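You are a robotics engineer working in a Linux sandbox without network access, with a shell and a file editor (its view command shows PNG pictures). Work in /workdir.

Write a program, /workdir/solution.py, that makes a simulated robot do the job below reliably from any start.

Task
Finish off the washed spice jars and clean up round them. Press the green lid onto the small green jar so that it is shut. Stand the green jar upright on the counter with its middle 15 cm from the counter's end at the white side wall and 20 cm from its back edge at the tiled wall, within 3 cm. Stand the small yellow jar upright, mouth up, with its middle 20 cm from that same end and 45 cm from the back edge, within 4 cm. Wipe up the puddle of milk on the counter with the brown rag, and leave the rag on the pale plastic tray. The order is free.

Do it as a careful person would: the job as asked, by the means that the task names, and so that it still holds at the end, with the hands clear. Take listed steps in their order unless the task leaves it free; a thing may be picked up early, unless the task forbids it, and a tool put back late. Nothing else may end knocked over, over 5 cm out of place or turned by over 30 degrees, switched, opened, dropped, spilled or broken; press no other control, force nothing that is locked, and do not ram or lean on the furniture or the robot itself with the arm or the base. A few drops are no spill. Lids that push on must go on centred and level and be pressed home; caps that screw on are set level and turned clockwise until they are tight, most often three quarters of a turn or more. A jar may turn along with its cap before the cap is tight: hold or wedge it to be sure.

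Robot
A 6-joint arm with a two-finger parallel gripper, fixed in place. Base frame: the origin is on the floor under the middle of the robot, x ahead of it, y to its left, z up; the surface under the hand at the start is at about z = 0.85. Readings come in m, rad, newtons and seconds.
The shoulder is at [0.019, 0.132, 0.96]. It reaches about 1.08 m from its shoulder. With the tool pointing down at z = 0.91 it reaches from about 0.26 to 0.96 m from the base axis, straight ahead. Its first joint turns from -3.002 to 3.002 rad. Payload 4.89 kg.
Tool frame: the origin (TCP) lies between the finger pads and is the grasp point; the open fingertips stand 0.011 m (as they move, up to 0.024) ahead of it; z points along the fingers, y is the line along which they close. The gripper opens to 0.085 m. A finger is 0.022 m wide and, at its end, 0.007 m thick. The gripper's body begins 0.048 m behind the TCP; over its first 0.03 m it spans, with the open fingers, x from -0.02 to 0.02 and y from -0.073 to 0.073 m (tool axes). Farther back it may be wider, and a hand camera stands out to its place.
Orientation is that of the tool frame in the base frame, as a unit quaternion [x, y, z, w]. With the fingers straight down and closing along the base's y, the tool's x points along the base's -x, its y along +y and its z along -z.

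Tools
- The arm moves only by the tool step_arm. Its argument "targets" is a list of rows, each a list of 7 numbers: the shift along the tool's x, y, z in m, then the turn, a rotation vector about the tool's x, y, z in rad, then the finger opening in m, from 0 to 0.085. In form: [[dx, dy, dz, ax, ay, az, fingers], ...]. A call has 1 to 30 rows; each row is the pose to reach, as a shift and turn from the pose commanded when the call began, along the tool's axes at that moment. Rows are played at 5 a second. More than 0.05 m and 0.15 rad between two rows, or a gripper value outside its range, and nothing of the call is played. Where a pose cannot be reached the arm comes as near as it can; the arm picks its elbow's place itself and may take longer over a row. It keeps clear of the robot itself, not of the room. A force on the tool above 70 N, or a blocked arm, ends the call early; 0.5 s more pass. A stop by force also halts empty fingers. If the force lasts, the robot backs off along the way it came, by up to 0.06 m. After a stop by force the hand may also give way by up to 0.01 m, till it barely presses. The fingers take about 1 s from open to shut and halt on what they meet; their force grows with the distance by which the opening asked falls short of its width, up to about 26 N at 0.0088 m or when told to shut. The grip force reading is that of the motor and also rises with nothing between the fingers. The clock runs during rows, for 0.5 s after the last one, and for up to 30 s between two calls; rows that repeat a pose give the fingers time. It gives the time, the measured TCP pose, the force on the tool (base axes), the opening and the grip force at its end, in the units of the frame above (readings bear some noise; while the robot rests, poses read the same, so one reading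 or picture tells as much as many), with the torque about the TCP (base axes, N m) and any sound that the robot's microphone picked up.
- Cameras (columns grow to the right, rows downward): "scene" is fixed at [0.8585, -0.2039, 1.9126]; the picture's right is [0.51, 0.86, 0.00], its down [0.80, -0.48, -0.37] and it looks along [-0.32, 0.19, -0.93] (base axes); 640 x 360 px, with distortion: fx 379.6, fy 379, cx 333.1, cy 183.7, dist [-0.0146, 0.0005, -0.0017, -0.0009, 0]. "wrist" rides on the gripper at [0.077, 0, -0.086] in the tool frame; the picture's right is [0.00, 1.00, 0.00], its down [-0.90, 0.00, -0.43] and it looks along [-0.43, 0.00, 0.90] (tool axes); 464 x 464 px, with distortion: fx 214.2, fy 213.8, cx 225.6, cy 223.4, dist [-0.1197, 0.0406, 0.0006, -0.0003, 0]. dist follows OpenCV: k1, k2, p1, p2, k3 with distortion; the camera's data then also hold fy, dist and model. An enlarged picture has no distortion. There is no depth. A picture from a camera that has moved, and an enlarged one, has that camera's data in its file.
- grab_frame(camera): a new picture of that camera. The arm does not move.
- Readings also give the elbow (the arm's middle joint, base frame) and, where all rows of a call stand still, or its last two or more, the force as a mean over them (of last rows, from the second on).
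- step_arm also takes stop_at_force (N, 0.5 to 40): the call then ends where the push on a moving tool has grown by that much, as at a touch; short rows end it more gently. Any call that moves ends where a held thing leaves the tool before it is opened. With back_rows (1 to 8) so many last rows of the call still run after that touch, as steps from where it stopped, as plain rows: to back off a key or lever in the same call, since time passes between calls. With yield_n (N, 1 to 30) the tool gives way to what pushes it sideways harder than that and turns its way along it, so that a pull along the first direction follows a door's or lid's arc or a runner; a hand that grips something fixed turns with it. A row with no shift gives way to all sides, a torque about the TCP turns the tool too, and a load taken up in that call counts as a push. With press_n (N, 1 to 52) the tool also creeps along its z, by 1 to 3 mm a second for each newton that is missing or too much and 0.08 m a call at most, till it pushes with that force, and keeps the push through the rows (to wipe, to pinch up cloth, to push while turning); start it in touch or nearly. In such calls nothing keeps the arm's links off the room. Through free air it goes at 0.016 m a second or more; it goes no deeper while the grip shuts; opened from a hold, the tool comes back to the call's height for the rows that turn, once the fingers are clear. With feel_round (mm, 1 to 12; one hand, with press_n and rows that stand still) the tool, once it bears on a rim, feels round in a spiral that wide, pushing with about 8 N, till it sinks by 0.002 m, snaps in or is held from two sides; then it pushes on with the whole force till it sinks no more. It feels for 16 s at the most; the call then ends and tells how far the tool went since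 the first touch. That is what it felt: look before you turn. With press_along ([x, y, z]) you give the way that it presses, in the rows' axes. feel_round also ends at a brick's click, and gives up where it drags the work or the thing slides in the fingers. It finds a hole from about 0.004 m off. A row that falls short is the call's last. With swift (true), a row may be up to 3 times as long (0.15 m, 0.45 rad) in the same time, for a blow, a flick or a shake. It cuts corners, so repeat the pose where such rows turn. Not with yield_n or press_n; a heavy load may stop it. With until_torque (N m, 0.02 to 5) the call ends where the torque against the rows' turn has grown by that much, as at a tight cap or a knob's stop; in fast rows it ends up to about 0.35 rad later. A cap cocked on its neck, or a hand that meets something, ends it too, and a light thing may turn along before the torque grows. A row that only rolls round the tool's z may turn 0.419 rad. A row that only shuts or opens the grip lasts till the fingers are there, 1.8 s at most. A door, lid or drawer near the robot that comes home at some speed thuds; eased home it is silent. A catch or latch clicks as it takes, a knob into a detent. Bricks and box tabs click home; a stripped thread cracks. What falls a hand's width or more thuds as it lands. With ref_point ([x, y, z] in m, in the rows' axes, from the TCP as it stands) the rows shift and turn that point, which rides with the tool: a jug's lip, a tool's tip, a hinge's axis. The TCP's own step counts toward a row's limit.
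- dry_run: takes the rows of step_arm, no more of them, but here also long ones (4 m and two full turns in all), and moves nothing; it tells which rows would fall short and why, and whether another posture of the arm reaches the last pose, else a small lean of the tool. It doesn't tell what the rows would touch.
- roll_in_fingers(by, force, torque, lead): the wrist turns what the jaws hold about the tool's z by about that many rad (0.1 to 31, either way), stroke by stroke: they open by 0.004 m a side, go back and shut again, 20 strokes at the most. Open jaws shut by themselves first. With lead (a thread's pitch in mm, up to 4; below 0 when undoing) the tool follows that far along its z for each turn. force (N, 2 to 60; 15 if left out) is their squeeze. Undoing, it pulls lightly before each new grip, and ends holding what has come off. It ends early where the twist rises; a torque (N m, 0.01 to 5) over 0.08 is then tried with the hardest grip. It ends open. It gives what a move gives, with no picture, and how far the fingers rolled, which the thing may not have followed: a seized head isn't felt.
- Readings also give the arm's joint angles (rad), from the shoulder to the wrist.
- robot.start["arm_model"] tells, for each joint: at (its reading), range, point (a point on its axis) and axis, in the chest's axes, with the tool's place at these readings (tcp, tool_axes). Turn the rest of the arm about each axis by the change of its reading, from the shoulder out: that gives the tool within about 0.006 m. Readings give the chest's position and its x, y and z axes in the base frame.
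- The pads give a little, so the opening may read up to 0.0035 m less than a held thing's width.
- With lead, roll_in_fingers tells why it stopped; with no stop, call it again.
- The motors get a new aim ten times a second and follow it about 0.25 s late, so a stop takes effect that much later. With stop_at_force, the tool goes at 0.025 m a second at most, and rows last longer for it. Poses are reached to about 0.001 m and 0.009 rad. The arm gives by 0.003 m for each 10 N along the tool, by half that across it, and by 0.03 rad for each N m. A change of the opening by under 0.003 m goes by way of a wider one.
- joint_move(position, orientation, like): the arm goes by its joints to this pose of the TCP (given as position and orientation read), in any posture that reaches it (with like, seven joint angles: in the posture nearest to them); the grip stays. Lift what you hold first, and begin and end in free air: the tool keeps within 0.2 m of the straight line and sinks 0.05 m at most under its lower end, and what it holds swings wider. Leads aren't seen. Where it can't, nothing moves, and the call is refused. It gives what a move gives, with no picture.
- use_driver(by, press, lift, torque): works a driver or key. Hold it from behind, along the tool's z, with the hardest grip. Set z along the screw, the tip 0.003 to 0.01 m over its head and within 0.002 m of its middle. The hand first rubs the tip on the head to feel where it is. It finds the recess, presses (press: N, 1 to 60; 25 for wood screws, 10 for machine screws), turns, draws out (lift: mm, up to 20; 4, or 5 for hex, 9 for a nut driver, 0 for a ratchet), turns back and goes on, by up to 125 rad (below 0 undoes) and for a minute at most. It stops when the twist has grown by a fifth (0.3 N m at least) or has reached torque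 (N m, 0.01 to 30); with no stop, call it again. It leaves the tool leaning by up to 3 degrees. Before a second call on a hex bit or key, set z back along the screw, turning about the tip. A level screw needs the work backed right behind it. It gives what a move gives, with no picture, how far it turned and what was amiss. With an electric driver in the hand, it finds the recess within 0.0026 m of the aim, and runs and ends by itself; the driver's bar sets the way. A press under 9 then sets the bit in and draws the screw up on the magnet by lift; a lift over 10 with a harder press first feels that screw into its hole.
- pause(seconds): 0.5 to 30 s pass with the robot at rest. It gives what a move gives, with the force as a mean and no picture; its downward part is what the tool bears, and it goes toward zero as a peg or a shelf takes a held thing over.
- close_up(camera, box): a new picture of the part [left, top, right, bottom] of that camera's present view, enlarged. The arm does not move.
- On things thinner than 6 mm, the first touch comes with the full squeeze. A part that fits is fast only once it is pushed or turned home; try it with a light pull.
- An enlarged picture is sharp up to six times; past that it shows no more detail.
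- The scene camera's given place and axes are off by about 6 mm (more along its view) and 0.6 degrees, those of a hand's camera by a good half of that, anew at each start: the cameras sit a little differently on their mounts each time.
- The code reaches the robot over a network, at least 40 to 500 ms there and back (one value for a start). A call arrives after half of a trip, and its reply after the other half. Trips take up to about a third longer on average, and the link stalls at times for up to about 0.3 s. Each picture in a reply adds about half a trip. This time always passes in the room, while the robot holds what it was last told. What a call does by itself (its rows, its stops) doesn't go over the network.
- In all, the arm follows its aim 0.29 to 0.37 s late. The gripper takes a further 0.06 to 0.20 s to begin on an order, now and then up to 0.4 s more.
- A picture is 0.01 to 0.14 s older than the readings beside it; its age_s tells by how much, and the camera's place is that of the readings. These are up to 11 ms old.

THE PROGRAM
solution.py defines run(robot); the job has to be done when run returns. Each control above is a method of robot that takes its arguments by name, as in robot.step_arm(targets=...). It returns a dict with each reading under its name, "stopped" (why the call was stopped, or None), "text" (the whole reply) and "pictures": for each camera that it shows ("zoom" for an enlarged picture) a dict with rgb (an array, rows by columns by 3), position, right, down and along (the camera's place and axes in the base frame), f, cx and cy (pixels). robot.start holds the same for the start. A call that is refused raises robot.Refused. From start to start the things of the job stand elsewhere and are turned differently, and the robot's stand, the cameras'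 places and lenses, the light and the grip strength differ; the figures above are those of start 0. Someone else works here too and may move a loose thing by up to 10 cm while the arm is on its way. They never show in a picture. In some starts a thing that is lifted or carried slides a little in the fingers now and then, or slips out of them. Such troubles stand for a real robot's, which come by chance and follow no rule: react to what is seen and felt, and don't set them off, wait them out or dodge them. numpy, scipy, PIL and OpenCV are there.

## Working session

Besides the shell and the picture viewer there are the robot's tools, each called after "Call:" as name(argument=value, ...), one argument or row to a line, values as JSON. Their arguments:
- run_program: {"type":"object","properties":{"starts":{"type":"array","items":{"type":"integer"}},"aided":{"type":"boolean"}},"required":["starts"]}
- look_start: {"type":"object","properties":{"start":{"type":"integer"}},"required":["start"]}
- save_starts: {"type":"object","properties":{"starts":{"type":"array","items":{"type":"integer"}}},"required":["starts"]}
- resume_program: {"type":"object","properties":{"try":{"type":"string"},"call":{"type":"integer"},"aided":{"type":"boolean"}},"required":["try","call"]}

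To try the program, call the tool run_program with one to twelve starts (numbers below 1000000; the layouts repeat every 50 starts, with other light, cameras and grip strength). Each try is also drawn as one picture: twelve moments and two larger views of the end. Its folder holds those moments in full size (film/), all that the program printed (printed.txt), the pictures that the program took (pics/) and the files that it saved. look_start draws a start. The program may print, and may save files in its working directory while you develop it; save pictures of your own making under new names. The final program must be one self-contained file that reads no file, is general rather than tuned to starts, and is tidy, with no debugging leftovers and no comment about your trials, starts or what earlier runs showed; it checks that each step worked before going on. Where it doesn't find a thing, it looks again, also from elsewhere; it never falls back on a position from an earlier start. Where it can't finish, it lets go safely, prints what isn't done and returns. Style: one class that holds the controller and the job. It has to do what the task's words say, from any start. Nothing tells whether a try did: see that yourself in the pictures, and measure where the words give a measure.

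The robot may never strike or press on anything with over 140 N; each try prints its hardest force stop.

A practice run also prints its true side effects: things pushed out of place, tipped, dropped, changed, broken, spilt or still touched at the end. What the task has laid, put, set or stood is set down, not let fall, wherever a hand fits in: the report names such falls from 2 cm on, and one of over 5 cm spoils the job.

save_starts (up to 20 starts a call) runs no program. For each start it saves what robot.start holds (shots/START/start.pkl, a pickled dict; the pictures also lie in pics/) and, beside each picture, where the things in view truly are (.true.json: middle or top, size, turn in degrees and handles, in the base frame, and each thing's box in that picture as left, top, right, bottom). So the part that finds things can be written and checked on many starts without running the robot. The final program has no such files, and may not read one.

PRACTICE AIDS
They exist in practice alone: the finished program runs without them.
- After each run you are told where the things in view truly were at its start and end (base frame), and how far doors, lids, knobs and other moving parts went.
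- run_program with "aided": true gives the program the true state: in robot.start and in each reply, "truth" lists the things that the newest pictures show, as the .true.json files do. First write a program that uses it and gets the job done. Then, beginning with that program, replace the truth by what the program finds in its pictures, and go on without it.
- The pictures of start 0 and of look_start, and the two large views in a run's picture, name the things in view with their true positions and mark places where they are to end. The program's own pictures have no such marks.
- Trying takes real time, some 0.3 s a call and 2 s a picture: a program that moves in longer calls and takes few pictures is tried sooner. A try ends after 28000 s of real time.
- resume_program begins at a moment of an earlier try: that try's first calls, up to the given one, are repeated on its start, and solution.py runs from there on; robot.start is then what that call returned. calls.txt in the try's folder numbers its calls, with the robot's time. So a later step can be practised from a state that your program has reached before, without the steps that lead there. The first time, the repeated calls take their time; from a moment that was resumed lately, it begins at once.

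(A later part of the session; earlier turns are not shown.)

```bash
cd /workdir && ls && wc -l src/*.py && cat src/00_head.py src/10_kin.py src/20_vision.py
```

```text
__pycache__
dev
pics
runs
shots
solution.py
src
start0
view
   66 src/00_head.py
  118 src/10_kin.py
  229 src/20_vision.py
  171 src/25_things.py
  150 src/30_move.py
  103 src/40_look.py
  123 src/50_handle.py
  171 src/60_job.py
 1131 total
"""Shut and place the spice jars, wipe up the milk and leave the rag on the tray.

A tool pose is (x, y, z, yaw, lean): the fingers always close along a level line, yaw is the
heading that faces away from the hand camera, and lean swings the fingertips toward that heading.
Colours are (light, warm, green) in log units, with the pale tray as the white reference.
"""
from itertools import islice
from types import SimpleNamespace as Record

import cv2
import numpy as np
from scipy import ndimage, optimize
from scipy.spatial.transform import Rotation

COUNTER = 0.85
UP = np.array([0.0, 0.0, 1.0])
WIDE = 0.085

# Goals: distance from the back edge, distance from the side wall, accepted error.
GOALS = {"shut jar": (0.20, 0.15, 0.02), "yellow jar": (0.45, 0.20, 0.025)}

LID_SEAT = 0.042        # from the jar's middle to the middle of its shut lid
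TRAY_FLOOR, TRAY_RIM, TRAY_BORDER = 0.003, 0.02, 0.027

# Shapes as rings of (height along the axis from the thing's middle, radius).
JAR = ((-0.032, 0.023), (-0.030, 0.0254), (0.033, 0.0288))
LID = ((-0.015, 0.032), (-0.010, 0.032), (-0.008, 0.029))
KNOB = ((0.008, 0.0075), (0.015, 0.002))
SEATED_LID, SEATED_KNOB = (tuple((h + LID_SEAT, r) for h, r in part) for part in (LID, KNOB))
RAG = ((-0.02, 0.06), (0.012, 0.06))

# Holds: the angle in degrees between the fingers and the thing's axis, the TCP's place along that
# axis and back along the fingers, the width held, the opening before, and a cost that ranks them.
JAR_HOLDS = [(angle, 0.006 * (abs(angle) < 90), 0.004, 0.054, WIDE, 0) for angle in range(-180, 180, 5)]
SHUT_JAR_HOLDS = ([(angle, -0.004, 0.009, 0.053, WIDE, 0) for angle in range(-140, 145, 5) if abs(angle) >= 40]
                  + [(angle, 0.030, 0.002, 0.063, WIDE, 0.6) for angle in range(-35, 40, 5)])
LID_HOLDS = ([(0, 0.0225, 0.0, 0.014, 0.05, 0)]
             + [(angle, -0.012, 0.007, 0.063, WIDE, 0) for angle in range(-125, 130, 5) if abs(angle) >= 60])
RAG_HOLDS = [(0, 0.022, 0.0, 0.004, 0.07, 0)]

# For each kind of thing: its colour, its outline and whole body, the tilts in degrees at which it
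# can rest, the height and radius of its patch of colour, and its holds.
OPEN_JAR = dict(outline=JAR, body=JAR, tilts=(0, 180, 88), height=0.032, patch=0.029, holds=JAR_HOLDS)
KINDS = {
    "green jar": Record(colour="green jar", **OPEN_JAR),
    "yellow jar": Record(colour="yellow jar", **OPEN_JAR),
    "shut jar": Record(colour="green lid", outline=JAR + SEATED_LID, body=JAR + SEATED_LID + SEATED_KNOB,
                       tilts=(0, 84), height=0.066, patch=0.03, holds=SHUT_JAR_HOLDS),
    "green lid": Record(colour="green lid", outline=LID, body=LID + KNOB,
                        tilts=(0, 142), height=0.012, patch=0.03, holds=LID_HOLDS),
    "rag": Record(colour="rag", outline=None, body=RAG, tilts=(0,), height=0.012, patch=0.04, holds=RAG_HOLDS)}

WALL_FITTINGS = 0.065   # sockets, cables and cloths may stand out this far from the side wall
WALL_GAP = 0.015        # beside the robot the wall is bare and stands back from the counter's end
MARGIN = 0.010          # least room between the robot and anything that it must not touch
APPROACH = 0.07         # length of the straight run onto a thing
FINGERTIP = 0.024       # reach of the shut fingertips ahead of the TCP
STEEPEST = np.radians(63)
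RISES = (0.0, 0.02, 0.035, 0.05, 0.075, 0.11, 0.16, 0.24)
SWERVES = (0.0, -0.1, 0.1, -0.22, 0.22)
YAWS = np.radians(np.arange(0, 360, 15))

HOME = np.array([0.45, -0.12, 1.22, 0.0, 0.0])
ASIDE = np.array([0.25, -0.35, 1.2, -0.8, 0.0])
# Viewpoints over the counter: from the back edge, from the side wall, height, yaw, lean.
OUTLOOKS = ((0.42, 0.42, 0.36, 0.5, 0.3), (0.58, 0.33, 0.28, 1.4, 0.0), (0.50, 0.72, 0.32, -1.2, 0.0))
class JarJob:
    """Controller of the arm and the steps of the job."""

    def __init__(self, robot):
        self.robot = robot
        self.opening = WIDE
        self.load = None
        self.counter = self.tray = None
        self.things, self.others = {}, []
        self.shut = self.wiped = False
        self.placed = set()
        self.milk = np.empty((0, 3))
        self.mount = {camera: np.zeros(6) for camera in ("wrist", "scene")}
        self.white = {camera: np.zeros(3, np.float32) for camera in ("wrist", "scene")}
        self.arm = self.measure_arm(robot.start)
        self.take(robot.start)

    # ------------------------------------------------------------------ geometry of the robot

    @staticmethod
    def measure_arm(start):
        """Link lengths and joint limits from the arm's model."""
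        model = start["arm_model"]
        point, axis = np.array(model["point"]), np.array(model["axis"])
        across = axis[1]

        def length(step):
            return np.linalg.norm(step - across * (step @ across))

        return Record(base=np.array(start["chest position"]) + point[0],
                      upper=length(point[3] - point[0]), fore=length(point[4] - point[3]),
                      shoulder_side=(point[1] - point[0]) @ across,
                      wrist_side=(point[5] - point[0]) @ across,
                      wrist=abs((point[6] - point[5]) @ axis[5]),
                      hand=(np.array(model["tcp"]) - point[5]) @ axis[6],
                      roll_limit=model["range"][6][1] - 0.12)

    @staticmethod
    def level_axes(angle):
        return Rotation.from_rotvec(angle * UP).as_matrix()

    @staticmethod
    def wrap(angle):
        return (angle + np.pi) % (2 * np.pi) - np.pi

    @staticmethod
    def tool_axes(poses):
        """The tool's x, y and z as the columns of a matrix, for one pose or for many."""
        yaw, lean = poses[..., 3, None], poses[..., 4, None]
        heading = np.concatenate([np.cos(yaw), np.sin(yaw), 0 * yaw], -1)
        return np.stack([-np.cos(lean) * heading - np.sin(lean) * UP, np.cross(UP, heading),
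                         np.sin(lean) * heading - np.cos(lean) * UP], -1)

    @staticmethod
    def hand_balls(opening):
        """Balls (x, y, z, radius) in the tool frame that cover the hand; fingertips come first."""
        half = opening / 2
        tip = FINGERTIP - 0.013 * (opening / WIDE) ** 3
        finger = [(0.006, half + 0.004, tip - 0.006, 0.007), (-0.006, half + 0.004, tip - 0.006, 0.007),
                  (0, half + 0.008, tip - 0.022, 0.014), (0, half + 0.014, tip - 0.044, 0.019),
                  (0, 0.027 + 0.6 * half, -0.058, 0.022)]
        fingers = [(x, side * y, z, radius) for x, y, z, radius in finger for side in (-1, 1)]
        body = [(0, 0, -0.085, 0.042), (0, 0, -0.125, 0.046), (0, 0, -0.17, 0.048), (0, 0, -0.21, 0.048),
                (0, 0, -0.255, 0.052), (0.080, 0, -0.098, 0.024), (-0.046, 0, -0.105, 0.029)]
        return np.array(fingers + body)

    def posture(self, poses):
        """Where the arm's joints stand at each pose, and the slack left to the nearest limit."""
        arm, axes = self.arm, self.tool_axes(poses)
        cross = poses[:, :3] - arm.hand * axes[..., 2]
        x, y = (cross - arm.base)[:, :2].T
        swing = np.arctan2(y, x) - np.arcsin(np.minimum(arm.wrist_side / np.hypot(x, y), 1))
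        out = np.column_stack([np.cos(swing), np.sin(swing), 0 * swing])
        left = np.cross(UP, out)
        link = np.cross(axes[..., 2], left)
        bend = np.linalg.norm(link, axis=1)
        link /= bend[:, None]
        wrist = cross - arm.wrist * link
        ahead, above = ((wrist - arm.base) * out).sum(1), wrist[:, 2] - arm.base[2]
        span = np.hypot(ahead, above)
        rise = np.arctan2(above, ahead) + np.arccos(np.clip(
            (arm.upper ** 2 + span ** 2 - arm.fore ** 2) / (2 * arm.upper * span), -1, 1))
        elbow = arm.base + arm.upper * (np.cos(rise)[:, None] * out + np.sin(rise)[:, None] * UP)
        roll = np.arctan2(-(link * axes[..., 1]).sum(1), -(link * axes[..., 0]).sum(1))
        slack = np.min([arm.upper + arm.fore - span - 0.02, span - 0.14, ahead, 0.1 * (bend - 0.4),
                        np.hypot(x, y) - arm.wrist_side - 0.03, 0.1 * (arm.roll_limit - np.abs(roll))], 0)
        return Record(cross=cross, link=link, wrist=wrist, elbow=elbow, left=left, turn=swing + roll,
                      slack=slack)

    def body_balls(self, poses, opening, load=None):
        """Balls that cover load, hand and arm at each pose, and the slack left in the arm's reach."""
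        local = self.hand_balls(opening)
        if load is not None:
            local = np.vstack([load.balls, local])
        hand = poses[:, None, :3] + np.einsum("nij,mj->nmi", self.tool_axes(poses), local[:, :3])
        arm, joints = self.arm, self.posture(poses)
        wrist, elbow, link, left = joints.wrist, joints.elbow, joints.link, joints.left
        fore_end, side = wrist - arm.wrist_side * left, arm.shoulder_side * left
        links = [((joints.cross + wrist) / 2, 0.046), (wrist, 0.052), (wrist - 0.02 * link, 0.05),
                 ((wrist + fore_end) / 2, 0.046), (fore_end, 0.052), (fore_end - 0.02 * left, 0.05),
                 (elbow, 0.065), (elbow + 0.55 * side, 0.065), (elbow + side, 0.068)]
        for share in np.linspace(0.14, 0.86, 6):
            links += [(elbow + share * (fore_end - elbow), 0.052),
                      (arm.base + side + share * (elbow - arm.base), 0.062)]
        centres = np.concatenate([hand, np.stack([centre for centre, _ in links], 1)], 1)
        return centres, np.append(local[:, 3], [radius for _, radius in links]), joints.slack

    def take(self, reply):
        """Note the readings of a reply."""
        self.reading = reply
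        self.axes = Rotation.from_quat(reply["orientation"]).as_matrix()
        joints = reply["joint angles"]
        rough = joints[0] - joints[-1]
        yaw = rough + self.wrap(np.arctan2(-self.axes[0, 1], self.axes[1, 1]) - rough)
        lean = np.arctan2(self.axes[:2, 2] @ [np.cos(yaw), np.sin(yaw)], -self.axes[2, 2])
        self.pose = np.array([*reply["position"], yaw, lean])
        return reply

    # ------------------------------------------------------------------ pictures

    def make_view(self, picture, camera):
        """A picture with its camera model, its colours and the pixels that the robot leaves free."""
        rgb = np.log(cv2.GaussianBlur(picture["rgb"].astype(np.float32), (0, 0), 0.8) + 6)
        red, green, blue = rgb.transpose(2, 0, 1)
        view = Record(
            camera=camera, size=rgb.shape[1::-1], origin=np.array(picture["position"], float),
            axes=np.column_stack([picture[name] for name in ("right", "down", "along")]),
            matrix=np.array([[picture["f"], 0, picture["cx"]],
                             [0, picture.get("fy", picture["f"]), picture["cy"]], [0, 0, 1.0]]),
            dist=np.array(picture.get("dist", np.zeros(5)), float),
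            raw=np.dstack([rgb.mean(2), red - blue, green - (red + blue) / 2]))
        columns, rows = np.meshgrid(*(np.linspace(0, n - 1, n // 3) for n in view.size))
        origin, rays = self.rays(view, np.column_stack([columns.ravel(), rows.ravel()]))
        centres, radii = self.body_balls(self.pose[None], self.reading["grip_width"], self.load)[:2]
        offsets = centres[0] - origin
        apart = np.linalg.norm(offsets, axis=1) > radii + 0.025
        along = np.maximum(rays @ offsets[apart].T, 0)
        hidden = ((offsets[apart] ** 2).sum(1) - along ** 2 < radii[apart] ** 2).any(1)
        view.free = cv2.resize((~hidden).reshape(rows.shape).astype(np.float32), view.size)
        return view

    def snap(self, camera="wrist"):
        return self.make_view(self.robot.grab_frame(camera=camera)["pictures"][camera], camera)

    def enlarge(self, view, point, half):
        """A close-up of what the view's camera shows within half metres of the point."""
        around = point + half * np.array([[a, b, 0] for a in (-1, 1) for b in (-1, 1)]) @ view.axes.T
        pixels = self.project(view, around)
        low = np.maximum(pixels.min(0), 0).astype(int)
        high = np.minimum(pixels.max(0), view.size).astype(int)
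        if (high - low).min() < 24:
            return view
        reply = self.robot.close_up(camera=view.camera, box=[*low.tolist(), *high.tolist()])
        return self.make_view(reply["pictures"]["zoom"], view.camera)

    def colours(self, view):
        return view.raw - self.white[view.camera]

    def camera_frame(self, view):
        error = self.mount[view.camera]
        return view.origin + view.axes @ error[:3], view.axes @ cv2.Rodrigues(error[3:])[0]

    def project(self, view, points):
        origin, axes = self.camera_frame(view)
        local = (points - origin) @ axes
        depth = np.maximum(local[..., 2], 1e-3)
        x, y = local[..., 0] / depth, local[..., 1] / depth
        k1, k2, p1, p2, k3 = view.dist
        r2 = np.minimum(x * x + y * y, 4.0)
        gain = 1 + r2 * (k1 + r2 * (k2 + r2 * k3))
        bent = np.stack([x * gain + 2 * p1 * x * y + p2 * (r2 + 2 * x * x),
                         y * gain + p1 * (r2 + 2 * y * y) + 2 * p2 * x * y], -1)
        pixels = bent * view.matrix.diagonal()[:2] + view.matrix[:2, 2]
        return np.clip(np.where(r2[..., None] < 4.0, pixels, -1e4), -1e4, 1e4)

    def rays(self, view, pixels):
        origin, axes = self.camera_frame(view)
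        flat = cv2.undistortPointsIter(np.array(pixels, float)[:, None], view.matrix, view.dist,
                                       None, None, (cv2.TERM_CRITERIA_COUNT, 12, 0))[:, 0]
        rays = np.column_stack([flat, np.ones(len(flat))]) @ axes.T
        return origin, rays / np.linalg.norm(rays, axis=1, keepdims=True)

    def on_counter(self, view, pixels):
        origin, rays = self.rays(view, pixels)
        return (origin + rays * (COUNTER - origin[2]) / rays[:, 2:])[:, :2]

    @staticmethod
    def grid(middle, half, cell, height):
        """A level square of points; its rows run along x and its columns along y."""
        steps = np.arange(-half, half + cell / 2, cell)
        x, y = np.meshgrid(middle[0] + steps, middle[1] + steps, indexing="ij")
        return np.dstack([x, y, np.full_like(x, height)])

    def sample(self, view, image, points):
        """The image's values at a grid of points, and which of them the view really shows."""
        pixels = self.project(view, points).astype(np.float32)
        seen = cv2.remap(view.free, pixels, None, cv2.INTER_LINEAR) > 0.99
        return cv2.remap(image, pixels, None, cv2.INTER_LINEAR, borderMode=cv2.BORDER_REPLICATE), seen

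    @staticmethod
    def ramp(values, zero, one):
        return np.clip((values - zero) / (one - zero), 0, 1).astype(np.float32)

    # ------------------------------------------------------------------ the room

    def find_counter(self, views):
        """Find the dark counter's corner between the two pale walls, and its depth."""
        cell = 0.004
        points = self.grid((0.65, -0.1), 0.9, cell, COUNTER)
        slopes, count = 0, 1e-6
        for view in views:
            wall, seen = self.sample(view, view.raw[..., 0] - 4 * view.raw[..., 2], points)
            seen = ndimage.binary_erosion(seen, iterations=3)
            slope = np.dstack(np.gradient(cv2.GaussianBlur(wall, (0, 0), 1.2)))
            slopes, count = slopes + slope * seen[..., None], count + seen[..., None]
        slopes = (slopes / count).astype(np.float32)
        middle = (len(points) - 1) / 2

        def best_corner(angle):
            turn = self.level_axes(angle)[:2, :2]
            warp = cv2.getRotationMatrix2D((middle, middle), -np.degrees(angle), 1)
            steps = cv2.warpAffine(slopes, warp, slopes.shape[:2]) @ turn
            steps = steps / (0.08 + np.abs(steps))
            score = steps[..., 0].cumsum(1) + steps[..., 1].cumsum(0)
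            robot = middle - points.mean((0, 1))[:2] @ turn / cell
            score[:int(robot[0] + 0.6 / cell)] = 0
            score[:, :max(int(robot[1] + 0.15 / cell), 0)] = 0
            row, column = np.unravel_index(score.argmax(), score.shape)
            front = steps[:row - int(0.4 / cell), :column, 0].sum(1).argmin()
            corner = points.mean((0, 1))[:2] + turn @ (np.array([row, column]) - middle) * cell
            return Record(score=score[row, column] * cell, angle=angle, depth=(row - front) * cell,
                          corner=np.append(corner, COUNTER), axes=self.level_axes(angle))

        best = Record(angle=0.0)
        for span, step in ((66, 2.0), (2, 0.25)):
            angles = best.angle + np.radians(np.arange(-span, span + step / 2, step))
            best = max(map(best_corner, angles), key=lambda found: found.score)
        self.counter = best

    def counter_point(self, from_back, from_side, height=0.0):
        return self.counter.corner + self.counter.axes @ [-from_back, -from_side, height]

    def wall_distances(self, points):
        """Distances of points from the counter's back edge and from its end at the side wall."""
        local = (self.counter.corner - points) @ self.counter.axes
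        return local[..., 0], local[..., 1]

    def inside_counter(self, points, border=0.0):
        back, side = self.wall_distances(points)
        return (back > border) & (back < self.counter.depth - border) & (side > border)

    def balance_white(self, views):
        """Take the tray, the largest bright patch of the counter, as each camera's white."""
        points = self.grid((0.65, -0.1), 0.7, 0.005, COUNTER + TRAY_FLOOR)
        for camera in {view.camera for view in views}:
            patches = []
            for view in (view for view in views if view.camera == camera):
                colours, seen = self.sample(view, view.raw, points)
                seen &= self.inside_counter(points, 0.03)
                if seen.any():
                    light = np.where(seen, colours[..., 0] - np.percentile(colours[seen, 0], 25), 0)
                    floor = ndimage.minimum_filter(light, 21)
                    row, column = np.unravel_index(floor.argmax(), floor.shape)
                    patch = colours[max(row - 10, 0):row + 11, max(column - 10, 0):column + 11]
                    patches.append((floor.max(), np.median(patch, (0, 1))))
            if patches:
                white = max(patches, key=lambda patch: patch[0])[1]
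                self.white[camera] = white * np.float32([0, 1, 1])

    def calibrate(self, views):
        """Correct both cameras' mounts so that all views agree on the counter's pattern."""
        cell = 0.002
        points = self.grid(self.counter_point(0.45, 0.55), 0.65, cell, COUNTER)
        tops = []
        for view in views:
            colours, seen = self.sample(view, self.colours(view), points)
            light = colours[..., 0]
            marble = (seen & self.inside_counter(points, 0.01) & (np.abs(colours[..., 2]) < 0.09)
                      & ~self.over_tray(points, 0.025))
            detail = cv2.GaussianBlur(light, (0, 0), 1.2) - cv2.GaussianBlur(light, (0, 0), 6)
            detail /= np.sqrt(cv2.GaussianBlur(detail ** 2, (0, 0), 10)) + 0.01
            marble = cv2.erode(cv2.medianBlur(marble.astype(np.uint8), 5), np.ones((19, 19)))
            tops.append((np.clip(128 + 45 * detail, 0, 255).astype(np.uint8), marble))

        def pixels(view, cells):
            return self.project(view, points[0, 0] + np.pad(cells[:, 0, ::-1] * cell, ((0, 0), (0, 1))))

        pairs = []
        flow = dict(winSize=(25, 25), maxLevel=2)
        for i, (first, first_ok) in enumerate(tops):
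            for j, (second, second_ok) in enumerate(tops[:i]):
                marks = cv2.goodFeaturesToTrack(first, 150, 0.05, 10, mask=first_ok & second_ok,
                                                blockSize=15)
                if marks is None:
                    continue
                there, ok, misfit = cv2.calcOpticalFlowPyrLK(first, second, marks, None, **flow)
                good = (ok[:, 0] == 1) & (misfit[:, 0] < 18)
                if good.sum() >= 8:
                    pairs.append((views[i], pixels(views[i], marks[good]),
                                  views[j], pixels(views[j], there[good])))
        if not pairs:
            return
        spread = np.tile(np.repeat([0.005, 0.008], 3), 2)

        def gaps(errors):
            self.mount = {"wrist": errors[:6], "scene": errors[6:]}
            apart = [self.on_counter(a, at_a) - self.on_counter(b, at_b) for a, at_a, b, at_b in pairs]
            return np.concatenate([np.vstack(apart).ravel() / 0.0007, errors / spread])

        gaps(optimize.least_squares(gaps, np.zeros(12), x_scale=spread, loss="soft_l1").x)

    def find_tray(self, views):
        """Fit a rectangle to the pale tray's rim."""
        cell = 0.004
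        points = self.grid((0.65, -0.1), 0.7, cell, COUNTER + TRAY_RIM)
        votes, count = 0, 1e-6
        for view in views:
            colours, seen = self.sample(view, self.colours(view), points)
            seen &= self.inside_counter(points, 0.01)
            if seen.any():
                light, warm, green = cv2.GaussianBlur(colours, (0, 0), 1).transpose(2, 0, 1)
                pale = (light > np.percentile(light[seen], 25) + 0.5) & (green - 0.2 * warm > -0.025)
                votes, count = votes + (pale & (np.abs(warm) < 0.12) & seen), count + seen
        patch = self.largest_patch(ndimage.binary_opening(votes / count > 0.5, iterations=4))
        if patch.sum() * cell ** 2 > 0.04:
            middle, size, degrees = cv2.minAreaRect(points[patch][:, :2].astype(np.float32))
            self.tray = Record(centre=np.array([*middle, COUNTER]), half=np.array(size) / 2 + cell / 2,
                               axes=self.level_axes(np.radians(degrees)))

    @staticmethod
    def largest_patch(mask):
        labels, number = ndimage.label(mask)
        return labels == (np.bincount(labels.ravel())[1:].argmax() + 1 if number else -1)

    def outside_tray(self, points):
        """How far points lie outside the tray's outer edge; below zero over the tray."""
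        if self.tray is None:
            return np.ones(np.shape(points)[:-1])
        beyond = np.abs(((points - self.tray.centre) @ self.tray.axes)[..., :2]) - self.tray.half
        return np.linalg.norm(np.maximum(beyond, 0), axis=-1) + np.minimum(beyond.max(-1), 0)

    def over_tray(self, points, border=0.0):
        return self.outside_tray(points) < border

    def floor_under(self, point):
        return COUNTER + TRAY_FLOOR * float(self.over_tray(point))
```

```bash
cd /workdir && cat src/25_things.py src/30_move.py
```

```text
    # ------------------------------------------------------------------ the things

    def likeness(self, view, kind):
        """How much each pixel has the colour of that kind of thing, from 0 to 1."""
        light, warm, green = cv2.GaussianBlur(self.colours(view), (0, 0), 1).transpose(2, 0, 1)
        mint, ramp = green - 0.2 * warm, self.ramp
        if kind == "green lid":
            return ramp(green, 0.2, 0.35) * ramp(warm, 0.45, 0.3)
        if kind == "green jar":
            like = ramp(mint, -0.025, 0.02) * ramp(warm, 0.3, 0.18) * ramp(warm, -0.2, -0.1)
            like[cv2.dilate((green > 0.2).astype(np.uint8), np.ones((7, 7))) > 0] = 0
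            if self.tray is not None:
                signs = np.array([[1, 1, 0], [1, -1, 0], [-1, -1, 0], [-1, 1, 0]])
                ends = self.tray.centre + (signs * np.append(self.tray.half, 0)) @ self.tray.axes.T
                rim = np.linspace(ends, np.roll(ends, 1, 0), 12).reshape(-1, 3) + TRAY_RIM * UP
                pixels = self.project(view, rim)
                pixels = pixels[pixels[:, 0] > -9999].astype(np.int32)
                if len(pixels):
                    cv2.fillConvexPoly(like, cv2.convexHull(pixels), 0)
            return like
        if kind == "yellow jar":
            like = ramp(warm, 0.15, 0.3) * ramp(mint, -0.03, 0.005)
            like[cv2.dilate((warm > 0.62).astype(np.uint8), np.ones((7, 7))) > 0] = 0
            return like
        if kind == "rag":
            return ramp(warm, 0.36, 0.46) * ramp(mint, 0.0, -0.025)
        if kind == "milk":
            dark = np.percentile(light[view.free > 0.5], 25)
            return ramp(light - dark, 0.35, 0.65) * ramp(warm, 0.16, 0.08) * ramp(green, -0.015, -0.035)
        return np.maximum.reduce([ramp(warm, -0.2, -0.35), ramp(green, -0.085, -0.12),
                                  ramp(warm, 0.6, 0.7) * ramp(mint, -0.01, 0.02)])

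    def spots(self, kind, views, height, radius, least):
        """Places, best first, where the views show a patch of that colour and size."""
        cell = 0.004
        points = self.grid(self.counter_point(0.42, 0.62), 0.66, cell, height)
        total, count = 0, 1e-6
        for view in views:
            like, seen = self.sample(view, self.likeness(view, kind), points)
            seen &= self.inside_counter(points, -0.02)
            total, count = total + like * seen, count + seen
        like, seen = (total / count).astype(np.float32), (count > 0.5).astype(np.float32)
        offsets = np.hypot(*np.mgrid[-25:26, -25:26]) * cell / radius
        means = []
        for shape in (offsets < 0.9, (offsets > 1.4) & (offsets < 1.9)):
            kernel = (shape / shape.sum()).astype(np.float32)
            means.append(cv2.filter2D(like, -1, kernel) / np.maximum(cv2.filter2D(seen, -1, kernel), 0.7))
        score = ndimage.gaussian_filter(means[0] - 0.7 * means[1], 1) * self.inside_counter(points)
        peaks = (score == ndimage.maximum_filter(score, int(3 * radius / cell))) & (score > least)
        order = np.argsort(-score[peaks])
        return [Record(centre=centre, score=value)
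                for centre, value in zip(points[peaks][order], score[peaks][order])]

    @staticmethod
    def ring_points(rings, centre, axis, count):
        first = np.cross(axis, UP) if abs(axis[2]) < 0.9 else np.cross(axis, [1.0, 0, 0])
        first /= np.linalg.norm(first)
        angles = np.linspace(0, 2 * np.pi, count, endpoint=False)[:, None]
        circle = np.cos(angles) * first + np.sin(angles) * np.cross(axis, first)
        return np.vstack([centre + height * axis + radius * circle for height, radius in rings])

    def make_thing(self, kind, centre, axis=UP):
        """A thing of that kind at a place, with the upright cylinder that it fills."""
        points = self.ring_points(KINDS[kind].body, centre, axis, 12)
        return Record(kind=kind, centre=centre, axis=axis, points=points, top=points[:, 2].max(),
                      radius=np.linalg.norm((points - centre)[:, :2], axis=1).max())

    def resting(self, kind, place, axis=UP):
        """A thing of that kind that rests on the surface at the place."""
        if kind == "rag":
            return self.make_thing(kind, np.append(place[:2], self.floor_under(place) + 0.01))
        depth = -self.ring_points(KINDS[kind].body, np.zeros(3), axis, 24)[:, 2].min()
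        return self.make_thing(kind, np.append(place[:2], self.floor_under(place) + depth), axis)

    def tilted_axes(self, tilts):
        """Directions at these angles in degrees from upright, twelve round for each slanted one."""
        return [self.level_axes(yaw) @ [np.sin(tilt), 0, np.cos(tilt)] for tilt in np.radians(tilts)
                for yaw in (YAWS[::2] if np.sin(tilt) > 0.1 else [0])]

    def outline(self, view, rings, centre, axis):
        """Pixels along the outline of a round thing, and the outward normals there."""
        points = self.ring_points(rings, centre, axis, 48)
        hull = cv2.convexHull(self.project(view, points).astype(np.float32))[:, 0]
        hull = np.vstack([hull, hull[:1]])
        run = np.append(0, np.linalg.norm(np.diff(hull, axis=0), axis=1).cumsum())
        stations = np.linspace(0, run[-1], 120, endpoint=False)
        pixels = np.column_stack([np.interp(stations, run, hull[:, k]) for k in (0, 1)])
        tangents = np.roll(pixels, -1, 0) - np.roll(pixels, 1, 0)
        normals = tangents[:, ::-1] * [1, -1] / (np.linalg.norm(tangents, axis=1, keepdims=True) + 1e-9)
        return pixels, normals

    def edge_maps(self, view, kind, point):
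        """Slopes of a tone in which the thing stands out, from coarse to fine, with the free mask."""
        light, warm, green = self.colours(view).transpose(2, 0, 1)
        on_tray = self.over_tray(point, 0.03)
        if kind == "green lid":
            tone = 3 * np.clip(green, 0.1, 0.45)
        elif kind == "yellow jar":
            tone = 2 * warm + 4 * green + 0.6 * light * (not on_tray)
        else:
            tone = (-light if on_tray else light - 0.8 * warm) + 4 * green
        metre = view.matrix[0, 0] / np.linalg.norm(point - view.origin)
        maps = []
        for blur in (0.004, 0.0016, 0.0007):
            sigma = max(blur * metre, 1.0)
            slope = np.gradient(cv2.GaussianBlur(tone, (0, 0), sigma))
            maps.append((blur, np.dstack([slope[1] * sigma, slope[0] * sigma, view.free])))
        return maps

    def outline_score(self, view, edges, rings, centre, axis):
        """How well the picture shows that outline: near 0 for not at all, toward 1 for sharply."""
        pixels, normals = self.outline(view, rings, centre, axis)
        values = np.column_stack([ndimage.map_coordinates(edges[..., k], pixels.T[::-1], order=1)
                                  for k in range(3)])
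        steps = -(values[:, :2] * normals).sum(1)
        return (values[:, 2] * steps / (0.06 + np.abs(steps))).sum() / max(values[:, 2].sum(), 50)

    def fit_outline(self, view, maps, rings, centre, axis):
        """Shift the thing along the counter, and turn it if it is slanted, till its outline fits.

        It may also seem a little nearer or farther, as the camera's place is not known exactly.
        """
        ray = (centre - view.origin) / np.linalg.norm(centre - view.origin)

        def placed(change):
            return centre + [change[0], change[1], 0], self.level_axes(change[3:].sum() / 0.03) @ axis

        def misfit(change):
            middle, turned = placed(change)
            strain = 0.02 * (change[2] / 0.004) ** 2 + 30 * max(abs(change[3:].sum()) - 0.012, 0)
            return strain - self.outline_score(view, edges, rings, middle + change[2] * ray, turned)

        change = np.zeros(4 if abs(axis[2]) < 0.99 else 3)
        for blur, edges in maps:
            simplex = change + blur * np.eye(len(change) + 1, len(change))
            result = optimize.minimize(misfit, change, method="Nelder-Mead",
                                       options=dict(initial_simplex=simplex, xatol=blur / 8, fatol=0.004))
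            change = result.x
        centre, axis = placed(change)
        return Record(centre=centre, axis=axis, score=-result.fun)

    def fit_rests(self, view, kind, point):
        """For each way in which the thing can rest, how it best explains its colour at the point."""
        shape, maps = KINDS[kind], self.edge_maps(view, kind, point)
        along = {"shut jar": LID_SEAT - 0.01, "green lid": -0.01}.get(kind, 0.0)
        origin, fits = self.camera_frame(view)[0], []
        for axis in self.tilted_axes(shape.tilts):
            height = self.resting(kind, point, axis).centre[2] + along * axis[2]
            patch = origin + (point - origin) * (height - origin[2]) / (point[2] - origin[2])
            fits.append(self.fit_outline(view, maps, shape.outline, patch - along * axis, axis))
        return fits

    def find_others(self, views):
        """The coloured things that have no part in the job, as upright cylinders."""
        found = [spot for height in (0.012, 0.035, 0.065)
                 for spot in self.spots("other", views, COUNTER + height, 0.03, 0.25)]
        self.others = []
        for spot in sorted(found, key=lambda spot: -spot.score):
            if all(np.linalg.norm((spot.centre - other.centre)[:2]) > 0.06 for other in self.others):
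                top = COUNTER + (0.04 if spot.centre[2] < COUNTER + 0.02 else 0.09)
                self.others.append(Record(centre=spot.centre, radius=0.037, top=top))

    def find_milk(self, views, middle, half, cell):
        """Points of the counter that look like milk in every view that shows them."""
        points = self.grid(middle, half, cell, COUNTER)
        like, count = 1.0, 0
        for view in views:
            here, seen = self.sample(view, self.likeness(view, "milk"), points)
            like, count = np.minimum(like, np.where(seen, here, 1)), count + seen
        milk = (like > 0.5) & (count >= 2) & self.inside_counter(points, 0.02) & ~self.over_tray(points, 0.02)
        return points, milk

    # ------------------------------------------------------------------ room to move

    def clearance(self, poses, opening, load=None, skip=None, resting=False):
        """The least room round robot and load at each pose; a limit of the arm counts like a wall.

        When resting, load and fingertips may come down to the surface.
        """
        centres, radii, slack = self.body_balls(poses, opening, load)
        height = centres[..., 2] - COUNTER
        back, side = self.wall_distances(centres)
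        outside = self.outside_tray(centres)
        rim = np.maximum(np.abs(outside + TRAY_BORDER / 2) - TRAY_BORDER / 2, 0)
        floor = height - TRAY_FLOOR * (outside < 0)
        if resting:
            carried = 0 if load is None else len(load.balls)
            floor[:, :carried] += 0.05
            floor[:, carried:carried + 4] += MARGIN - 0.003
        over_counter = self.ramp(back - radii - self.counter.depth, 0.05, 0.0)
        fittings = np.interp(over_counter, (0, 1), (-WALL_GAP, WALL_FITTINGS))
        fittings *= self.ramp(height + radii, 0.06, 0.11)
        gaps = [floor, back, side - fittings, np.hypot(rim, np.maximum(height - TRAY_RIM, 0))]
        for thing in self.others + [thing for kind, thing in self.things.items() if kind != skip]:
            aside = np.linalg.norm(centres[..., :2] - thing.centre[:2], axis=-1) - thing.radius
            gaps.append(np.hypot(np.maximum(aside, 0), np.maximum(centres[..., 2] - thing.top, 0)))
        return np.minimum((np.min(gaps, 0) - radii).min(1), slack + MARGIN)

    @staticmethod
    def between(waypoints, step, turn=0.1):
        """Poses in even steps along the waypoints, without the first one."""
        parts = []
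        for start, end in zip(waypoints, waypoints[1:]):
            gap = end - start
            count = np.ceil(max(np.linalg.norm(gap[:3]) / step, np.linalg.norm(gap[3:]) / turn))
            parts.append(np.linspace(start, end, int(count) + 1)[1:])
        return np.vstack(parts + [waypoints[-1]])

    @staticmethod
    def raised(pose, rise):
        return pose + [0, 0, rise, 0, 0]

    def backed_off(self, poses, distance=APPROACH):
        """The poses drawn back, halfway between upward and backward along the fingers."""
        poses = np.array(poses)
        back = UP - self.tool_axes(poses)[..., 2]
        poses[..., :3] += distance * back / np.linalg.norm(back, axis=-1, keepdims=True)
        return poses

    def poses_at(self, points, yaws, leans, offset=(0, 0, 0)):
        """Poses that have the points at the offset in the tool frame, with the wrist unwound."""
        poses = np.zeros((np.broadcast(yaws, leans).size, 5))
        poses[:, 3], poses[:, 4] = yaws, leans
        poses[:, :3] = points - (self.tool_axes(poses) @ np.array(offset, float)[..., None])[..., 0]
        turn = self.posture(poses).turn
        poses[:, 3] = turn + self.wrap(yaws - turn)
        return poses

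    def routes(self, start, end, opening, load=None, skip=None):
        """Clear ways up, across and down from one pose to another, the lowest and shortest first."""
        room = MARGIN if load else 2 * MARGIN
        ends = self.clearance(np.array([start, end]), opening, load, skip, resting=True)
        swerves = [np.array([x, y]) for x in SWERVES for y in SWERVES]
        options = [(rise, swerve, share) for rise in RISES for swerve in swerves for share in (0.5, 0)]
        options.sort(key=lambda way: 4 * way[0] + np.linalg.norm(way[1]) + 0.1 * (way[2] == 0))
        columns = {}
        for rise, swerve, share in options:
            level = min(start[2], end[2]) + rise
            up, over = (self.raised(pose, max(level - pose[2], 0)) for pose in (start, end))
            if rise not in columns:
                columns[rise] = all(
                    self.clearance(np.linspace(low, high, 12), opening, load, skip, resting=True).min()
                    > min(MARGIN, now) - 0.002 for low, high, now in zip((start, end), (up, over), ends))
            if not columns[rise]:
                continue
            middle = (up + over)[:3] / 2 + [*swerve, 0]
            way = [up, *(np.append(middle, (up + part * (over - up))[3:]) for part in (share, 1 - share)),
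                   over]
            poses = self.between(way, 0.015)
            away = np.minimum(*(np.linalg.norm((poses - pose)[:, :3], axis=1) for pose in (start, end)))
            needed = np.minimum(room, max(min(ends), 0) - 0.002 + 0.3 * away)
            if (self.clearance(poses, opening, load, skip) > needed).all():
                yield way + [end]

    def arm_allows(self, waypoints):
        """Whether the robot's own check passes the way from the present pose."""
        waypoints = [self.pose, *waypoints]
        for coarseness in (1, 1.5, 2, 3, 4):
            poses = self.between(waypoints, 0.06 * coarseness, 0.25 * coarseness)
            if len(poses) <= 30:
                break
        reply = self.robot.dry_run(targets=self.rows(poses[:30]))
        return "row" not in str(reply.get("would fall short", ""))

    # ------------------------------------------------------------------ moving

    def rows(self, poses):
        shifts = (poses[:, :3] - self.pose[:3]) @ self.axes
        turns = Rotation.from_matrix(self.axes.T @ self.tool_axes(poses)).as_rotvec()
        return np.column_stack([shifts, turns, np.full(len(poses), self.opening)]).tolist()

    def play(self, rows, **options):
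        """Play rows; return whether they ended at a touch, and raise for any other stop."""
        stopped = self.take(self.robot.step_arm(targets=rows, **options))["stopped"]
        if self.load and self.opening < self.load.width and (
                self.reading["grip_width"] < 0.5 * self.load.width or "left" in str(stopped)):
            kind, self.load = self.load.kind, None
            self.things[kind] = self.resting(kind, self.pose[:3])
            raise RuntimeError(f"the {kind} slipped out of the fingers")
        if stopped and "stop_at_force" not in options:
            raise RuntimeError(f"the arm stopped: {stopped}")
        return bool(stopped)

    def move(self, waypoints, step=None, **options):
        """Go straight through the waypoints; return whether a touch ended the move."""
        poses = self.between([self.pose, *waypoints], step or (0.02 if self.load else 0.04))
        return any(self.play(self.rows(poses[first:first + 26]), **options)
                   for first in range(0, len(poses), 26))

    def settle(self, pose):
        """Take out the error that a long move leaves."""
        for _ in range(2):
            gap = pose - self.pose
            if np.linalg.norm(gap[:3]) > 0.0015 or np.linalg.norm(gap[3:]) > 0.015:
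                self.move([pose])

    def stand_still(self, count, **options):
        return self.play([[0, 0, 0, 0, 0, 0, self.opening]] * count, **options)

    def set_fingers(self, opening):
        if opening != self.opening:
            self.opening = opening
            self.stand_still(2)

    def travel(self, poses, costs=0.0):
        """Go by a clear way to the pose, or to the best of several poses, and return that pose."""
        poses, opening = np.atleast_2d(poses), self.reading["grip_width"]
        room = self.clearance(poses, opening, self.load)
        costs = costs + 0.06 * np.abs(poses[:, 3] - self.pose[3]) + 8 * np.maximum(0.03 - room, 0)
        for index in [index for index in np.argsort(costs) if room[index] > MARGIN - 0.002][:6]:
            for way in islice(self.routes(self.pose, poses[index], opening, self.load), 3):
                if self.arm_allows(way):
                    self.move(way)
                    return poses[index]
        raise RuntimeError("there is no clear way for the arm")

    def touch_down(self, pose, depth, force=3):
        """Come down on the pose from above, and on by the depth at most, till something is felt."""
        if self.pose[2] > pose[2] + 0.03:
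            self.move([self.raised(pose, 0.03)])
        return self.move([self.raised(pose, -depth)], 0.002, stop_at_force=force)
```

```bash
cd /workdir && cat src/40_look.py src/50_handle.py
```

```text
    # ------------------------------------------------------------------ looking round

    def get_bearings(self):
        """Learn where the counter, the walls and the tray are, and how the cameras sit."""
        views = [self.make_view(picture, camera) for camera, picture in self.robot.start["pictures"].items()]
        self.move([np.append(HOME[:3], self.pose[3:]), HOME])
        views.append(self.snap())
        self.find_counter(views)
        if self.counter.score < 0.4:
            self.move([ASIDE])
            self.find_counter(views + [self.snap("scene")])
        if self.counter.score < 0.4:
            raise RuntimeError("the counter's corner was not found")
        views = views[-1:] + self.tour()
        self.balance_white(views)
        self.find_tray(views)
        self.calibrate(views)
        self.find_counter(views)
        self.find_tray(views)
        self.survey(views)

    def tour(self):
        """Views of the counter from several sides, and from above with the arm out of the way."""
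        views = []
        for back, side, height, yaw, lean in OUTLOOKS:
            self.travel(self.poses_at(self.counter_point(back, side, height), self.counter.angle + yaw, lean))
            views.append(self.snap())
        self.travel(ASIDE)
        return views + [self.snap("scene")]

    def survey(self, views):
        """Note roughly where everything is."""
        self.find_others(views)
        for kind, shape in KINDS.items():
            parts = ("green jar", "green lid") if self.shut else ("shut jar",)
            if kind in parts or (self.load and self.load.kind == kind):
                continue
            spots = self.spots(shape.colour, views, COUNTER + shape.height, shape.patch, 0.2)
            self.things.pop(kind, None)
            if spots:
                self.things[kind] = self.resting(kind, spots[0].centre)
        points, milk = self.find_milk(views, self.counter_point(0.42, 0.62), 0.66, 0.004)
        self.milk = points[self.largest_patch(ndimage.binary_opening(milk, iterations=2))]

    def look_at(self, point, offset, earlier=()):
        """A view with the point at the offset from the hand: from above, or unlike the earlier ones."""
        yaws, leans = (part.ravel() for part in np.meshgrid(YAWS, (0, -0.25, 0.25, -0.5, 0.5, -0.75, 0.75)))
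        poses = self.poses_at(point, yaws, leans, offset)
        costs = np.abs(leans)
        for view in earlier:
            alike = self.tool_axes(poses)[..., 2] @ (point - view.origin) / np.linalg.norm(point - view.origin)
            costs = costs + 3 * np.maximum(0.5 - np.arccos(np.clip(alike, -1, 1)), 0)
        self.travel(poses, costs)
        return self.snap()

    def examine(self, kind, offset):
        """Look at the thing where it is noted, from more sides if need be; None if it is not there."""
        shape, views, fits = KINDS[kind], [], []
        expected = np.append(self.things[kind].centre[:2], COUNTER + shape.height)
        for _ in range(5):
            view = self.look_at(expected, offset, views)
            spots = [spot.centre for spot in self.spots(shape.colour, [view], expected[2], shape.patch, 0.15)
                     if np.linalg.norm(spot.centre - expected) < 0.15]
            if not spots:
                return None
            if np.linalg.norm(spots[0] - expected) > 0.035:
                expected, views, fits = spots[0], [], []
                self.things[kind] = self.resting(kind, expected)
                continue
            if not shape.outline:
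                return self.resting(kind, spots[0])
            views.append(view)
            fits.append(self.fit_rests(self.enlarge(view, spots[0], 0.08), kind, spots[0]))
            scores = np.mean([[fit.score for fit in look] for look in fits], 0)
            best = fits[0][scores.argmax()]
            rival = max(score for score, fit in zip(scores, fits[0]) if fit.axis @ best.axis < 0.85)
            if scores.max() > 0.5 and (scores.max() > rival + 0.1 or len(fits) == 3):
                return self.make_thing(kind, best.centre, best.axis)
            if len(fits) == 3:
                break
        return None

    def locate(self, kind, offset=(0.05, 0, 0.12)):
        """Take a close look at the thing; where it is not there, look round for it."""
        thing = self.examine(kind, offset) if kind in self.things else None
        if thing is None and not self.load:
            self.survey(self.tour())
            thing = self.examine(kind, offset) if kind in self.things else None
        if thing is None:
            raise RuntimeError(f"the {kind} was not found")
        self.things[kind] = thing
        return thing

    def still_there(self, thing):
        """Whether the hand camera shows the thing where it was noted."""
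        shape, view = KINDS[thing.kind], self.snap()
        if not shape.outline:
            spots = self.spots(shape.colour, [view], COUNTER + shape.height, shape.patch, 0.3)
            return bool(spots) and np.linalg.norm((spots[0].centre - thing.centre)[:2]) < 0.012
        maps = self.edge_maps(view, thing.kind, thing.centre)
        fit = self.fit_outline(view, maps, shape.outline, thing.centre, thing.axis)
        return fit.score > 0.4 and np.linalg.norm(fit.centre - thing.centre) < 0.006

    # ------------------------------------------------------------------ picking and placing

    def grips(self, thing):
        """Clear poses that hold the thing as it rests, with the numbers of their holds and their costs."""
        table, tilt = np.array(KINDS[thing.kind].holds), np.arccos(np.clip(thing.axis[2], -1, 1))
        if abs(thing.axis[2]) > 0.99:
            yaws, tilts = YAWS, np.full(len(YAWS), tilt)
        else:
            yaws, tilts = np.arctan2(thing.axis[1], thing.axis[0]) + [0, np.pi], np.array([tilt, -tilt])
        leans = self.wrap(np.radians(table[:, :1]) - tilts)
        holds, sides = np.nonzero(np.abs(leans) < STEEPEST)
        _, along, back, width, opening, costs = table[holds].T
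        poses = self.poses_at(thing.centre + np.outer(along, thing.axis), yaws[sides], leans[holds, sides],
                              np.outer(back, UP))
        checks = [(0, width.min())] + [(share * APPROACH, opening.max()) for share in (0, 0.5, 1)]
        room = np.min([self.clearance(self.backed_off(poses, distance), fingers, None, thing.kind, True)
                       for distance, fingers in checks], 0)
        costs = costs + 0.3 * poses[:, 4] ** 2 + 20 * np.maximum(0.025 - room, 0)
        clear = room > MARGIN
        return Record(poses=poses[clear], holds=holds[clear], costs=costs[clear])

    def as_load(self, thing, pose, hold):
        """The thing as the hand will carry it when it is picked at that pose."""
        local = (thing.points - pose[:3]) @ self.tool_axes(pose)
        width, opening = KINDS[thing.kind].holds[hold][3:5]
        return Record(kind=thing.kind, balls=np.column_stack([local, np.full(len(local), 0.002)]),
                      width=width, opening=opening, origin=thing, pose=pose)

    def plan_shift(self, thing, goal):
        """The load that the thing will be and the way to carry it to the goal, or None."""
        picks, puts = self.grips(thing), self.grips(goal)
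        costs = (picks.costs[:, None] + puts.costs + 0.1 * np.abs(picks.poses[:, 3, None] - puts.poses[:, 3])
                 + 0.03 * np.abs(picks.poses[:, 3, None] - self.pose[3]))
        pairs = np.argwhere(picks.holds[:, None] == puts.holds)
        for first, second in sorted(pairs, key=lambda pair: costs[tuple(pair)])[:12]:
            pick, put = picks.poses[first], puts.poses[second]
            load = self.as_load(thing, pick, picks.holds[first])
            way = next(self.routes(pick, put, load.width, load, thing.kind), None)
            there = way and next(self.routes(self.pose, self.backed_off(pick), load.opening), None)
            if there and self.arm_allows([*there, pick, *way, self.backed_off(put)]):
                return Record(load=load, way=way, goal=goal)
        return None

    def plan_any(self, thing, goals):
        """A plan to bring the thing to the first of the goals that allows it, or None."""
        holds = self.grips(thing).holds
        goals = (goal for goal in goals if np.isin(self.grips(goal).holds, holds).any())
        return next(filter(None, (self.plan_shift(thing, goal) for goal in islice(goals, 6))), None)

    def free_places(self, thing, near, room):
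        """Level places with that much room round them, off the milk, the nearest first."""
        points = self.grid(near, 0.45, 0.03, COUNTER).reshape(-1, 3)
        outside = self.outside_tray(points)
        free = self.inside_counter(points, 0.1) & ((outside > room) | (outside < -TRAY_BORDER - room))
        for other in self.others + [other for other in self.things.values() if other.kind != thing.kind]:
            free &= np.linalg.norm((points - other.centre)[:, :2], axis=1) > other.radius + room
        for drop in self.milk[::20]:
            free &= np.linalg.norm(points - drop, axis=1) > room
        return sorted(points[free], key=lambda point: np.linalg.norm((point - near)[:2]))

    def reach_for(self, load):
        """Bring the open hand before the thing, and make sure that it has not been moved."""
        self.placed.discard(load.kind)
        self.set_fingers(load.opening)
        self.travel(self.backed_off(load.pose))
        if not self.still_there(load.origin):
            if np.linalg.norm(self.locate(load.kind).centre - load.origin.centre) > 0.005:
                raise RuntimeError(f"the {load.kind} has been moved")
            self.travel(self.backed_off(load.pose))
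        self.settle(self.backed_off(load.pose))

    def pick(self, load):
        self.reach_for(load)
        if self.move([load.pose], 0.005, stop_at_force=3):
            self.move([self.backed_off(load.pose)])
            raise RuntimeError(f"the fingers met something on their way round the {load.kind}")
        self.settle(load.pose)
        self.set_fingers(0.0)
        self.load = load
        if abs(self.reading["grip_width"] - load.width) > 0.006:
            self.release()
            raise RuntimeError(f"the fingers did not close on the {load.kind}")
        del self.things[load.kind]

    def release(self):
        opening, self.load = self.load.opening, None
        self.set_fingers(opening)
        self.move([self.backed_off(self.pose)], 0.015)

    def set_down(self, way, goal):
        """Carry the load along the way, set it down by feel and take the hand off."""
        self.move(way[:-1])
        self.settle(way[-2])
        if not self.touch_down(way[-1], 0.015):
            raise RuntimeError(f"no surface was felt under the {goal.kind}")
        self.things[goal.kind] = goal
        self.placed.add(goal.kind)
        self.release()

    def shift(self, thing, goals):
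        """Bring the thing to one of the goals, or else to a place from which that can be done."""
        plan = self.plan_any(thing, goals)
        if plan is None:
            holds = np.concatenate([self.grips(goal).holds for goal in goals[:5]])
            stops = (self.resting(thing.kind, place, axis)
                     for place in self.free_places(thing, thing.centre, 0.06)[:120:3]
                     for axis in self.tilted_axes(KINDS[thing.kind].tilts) if axis[2] > -0.5)
            plan = self.plan_any(thing, (stop for stop in stops
                                         if np.isin(self.grips(stop).holds, holds).sum() >= 2))
        if plan is None:
            raise RuntimeError(f"there is no way to bring the {thing.kind} to its place")
        self.pick(plan.load)
        self.set_down(plan.way, plan.goal)

    def put_away(self):
        """Set down what the hand holds, where it came from or close by, and lift the hand clear."""
        if self.load:
            origin = self.load.origin
            way = next(self.routes(self.pose, self.load.pose, self.load.width, self.load), None)
            self.set_down(way or [self.pose, self.load.pose], origin)
        self.set_fingers(WIDE)
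        self.move([self.raised(self.pose, max(COUNTER + 0.15 - self.pose[2], 0))], 0.02)
```

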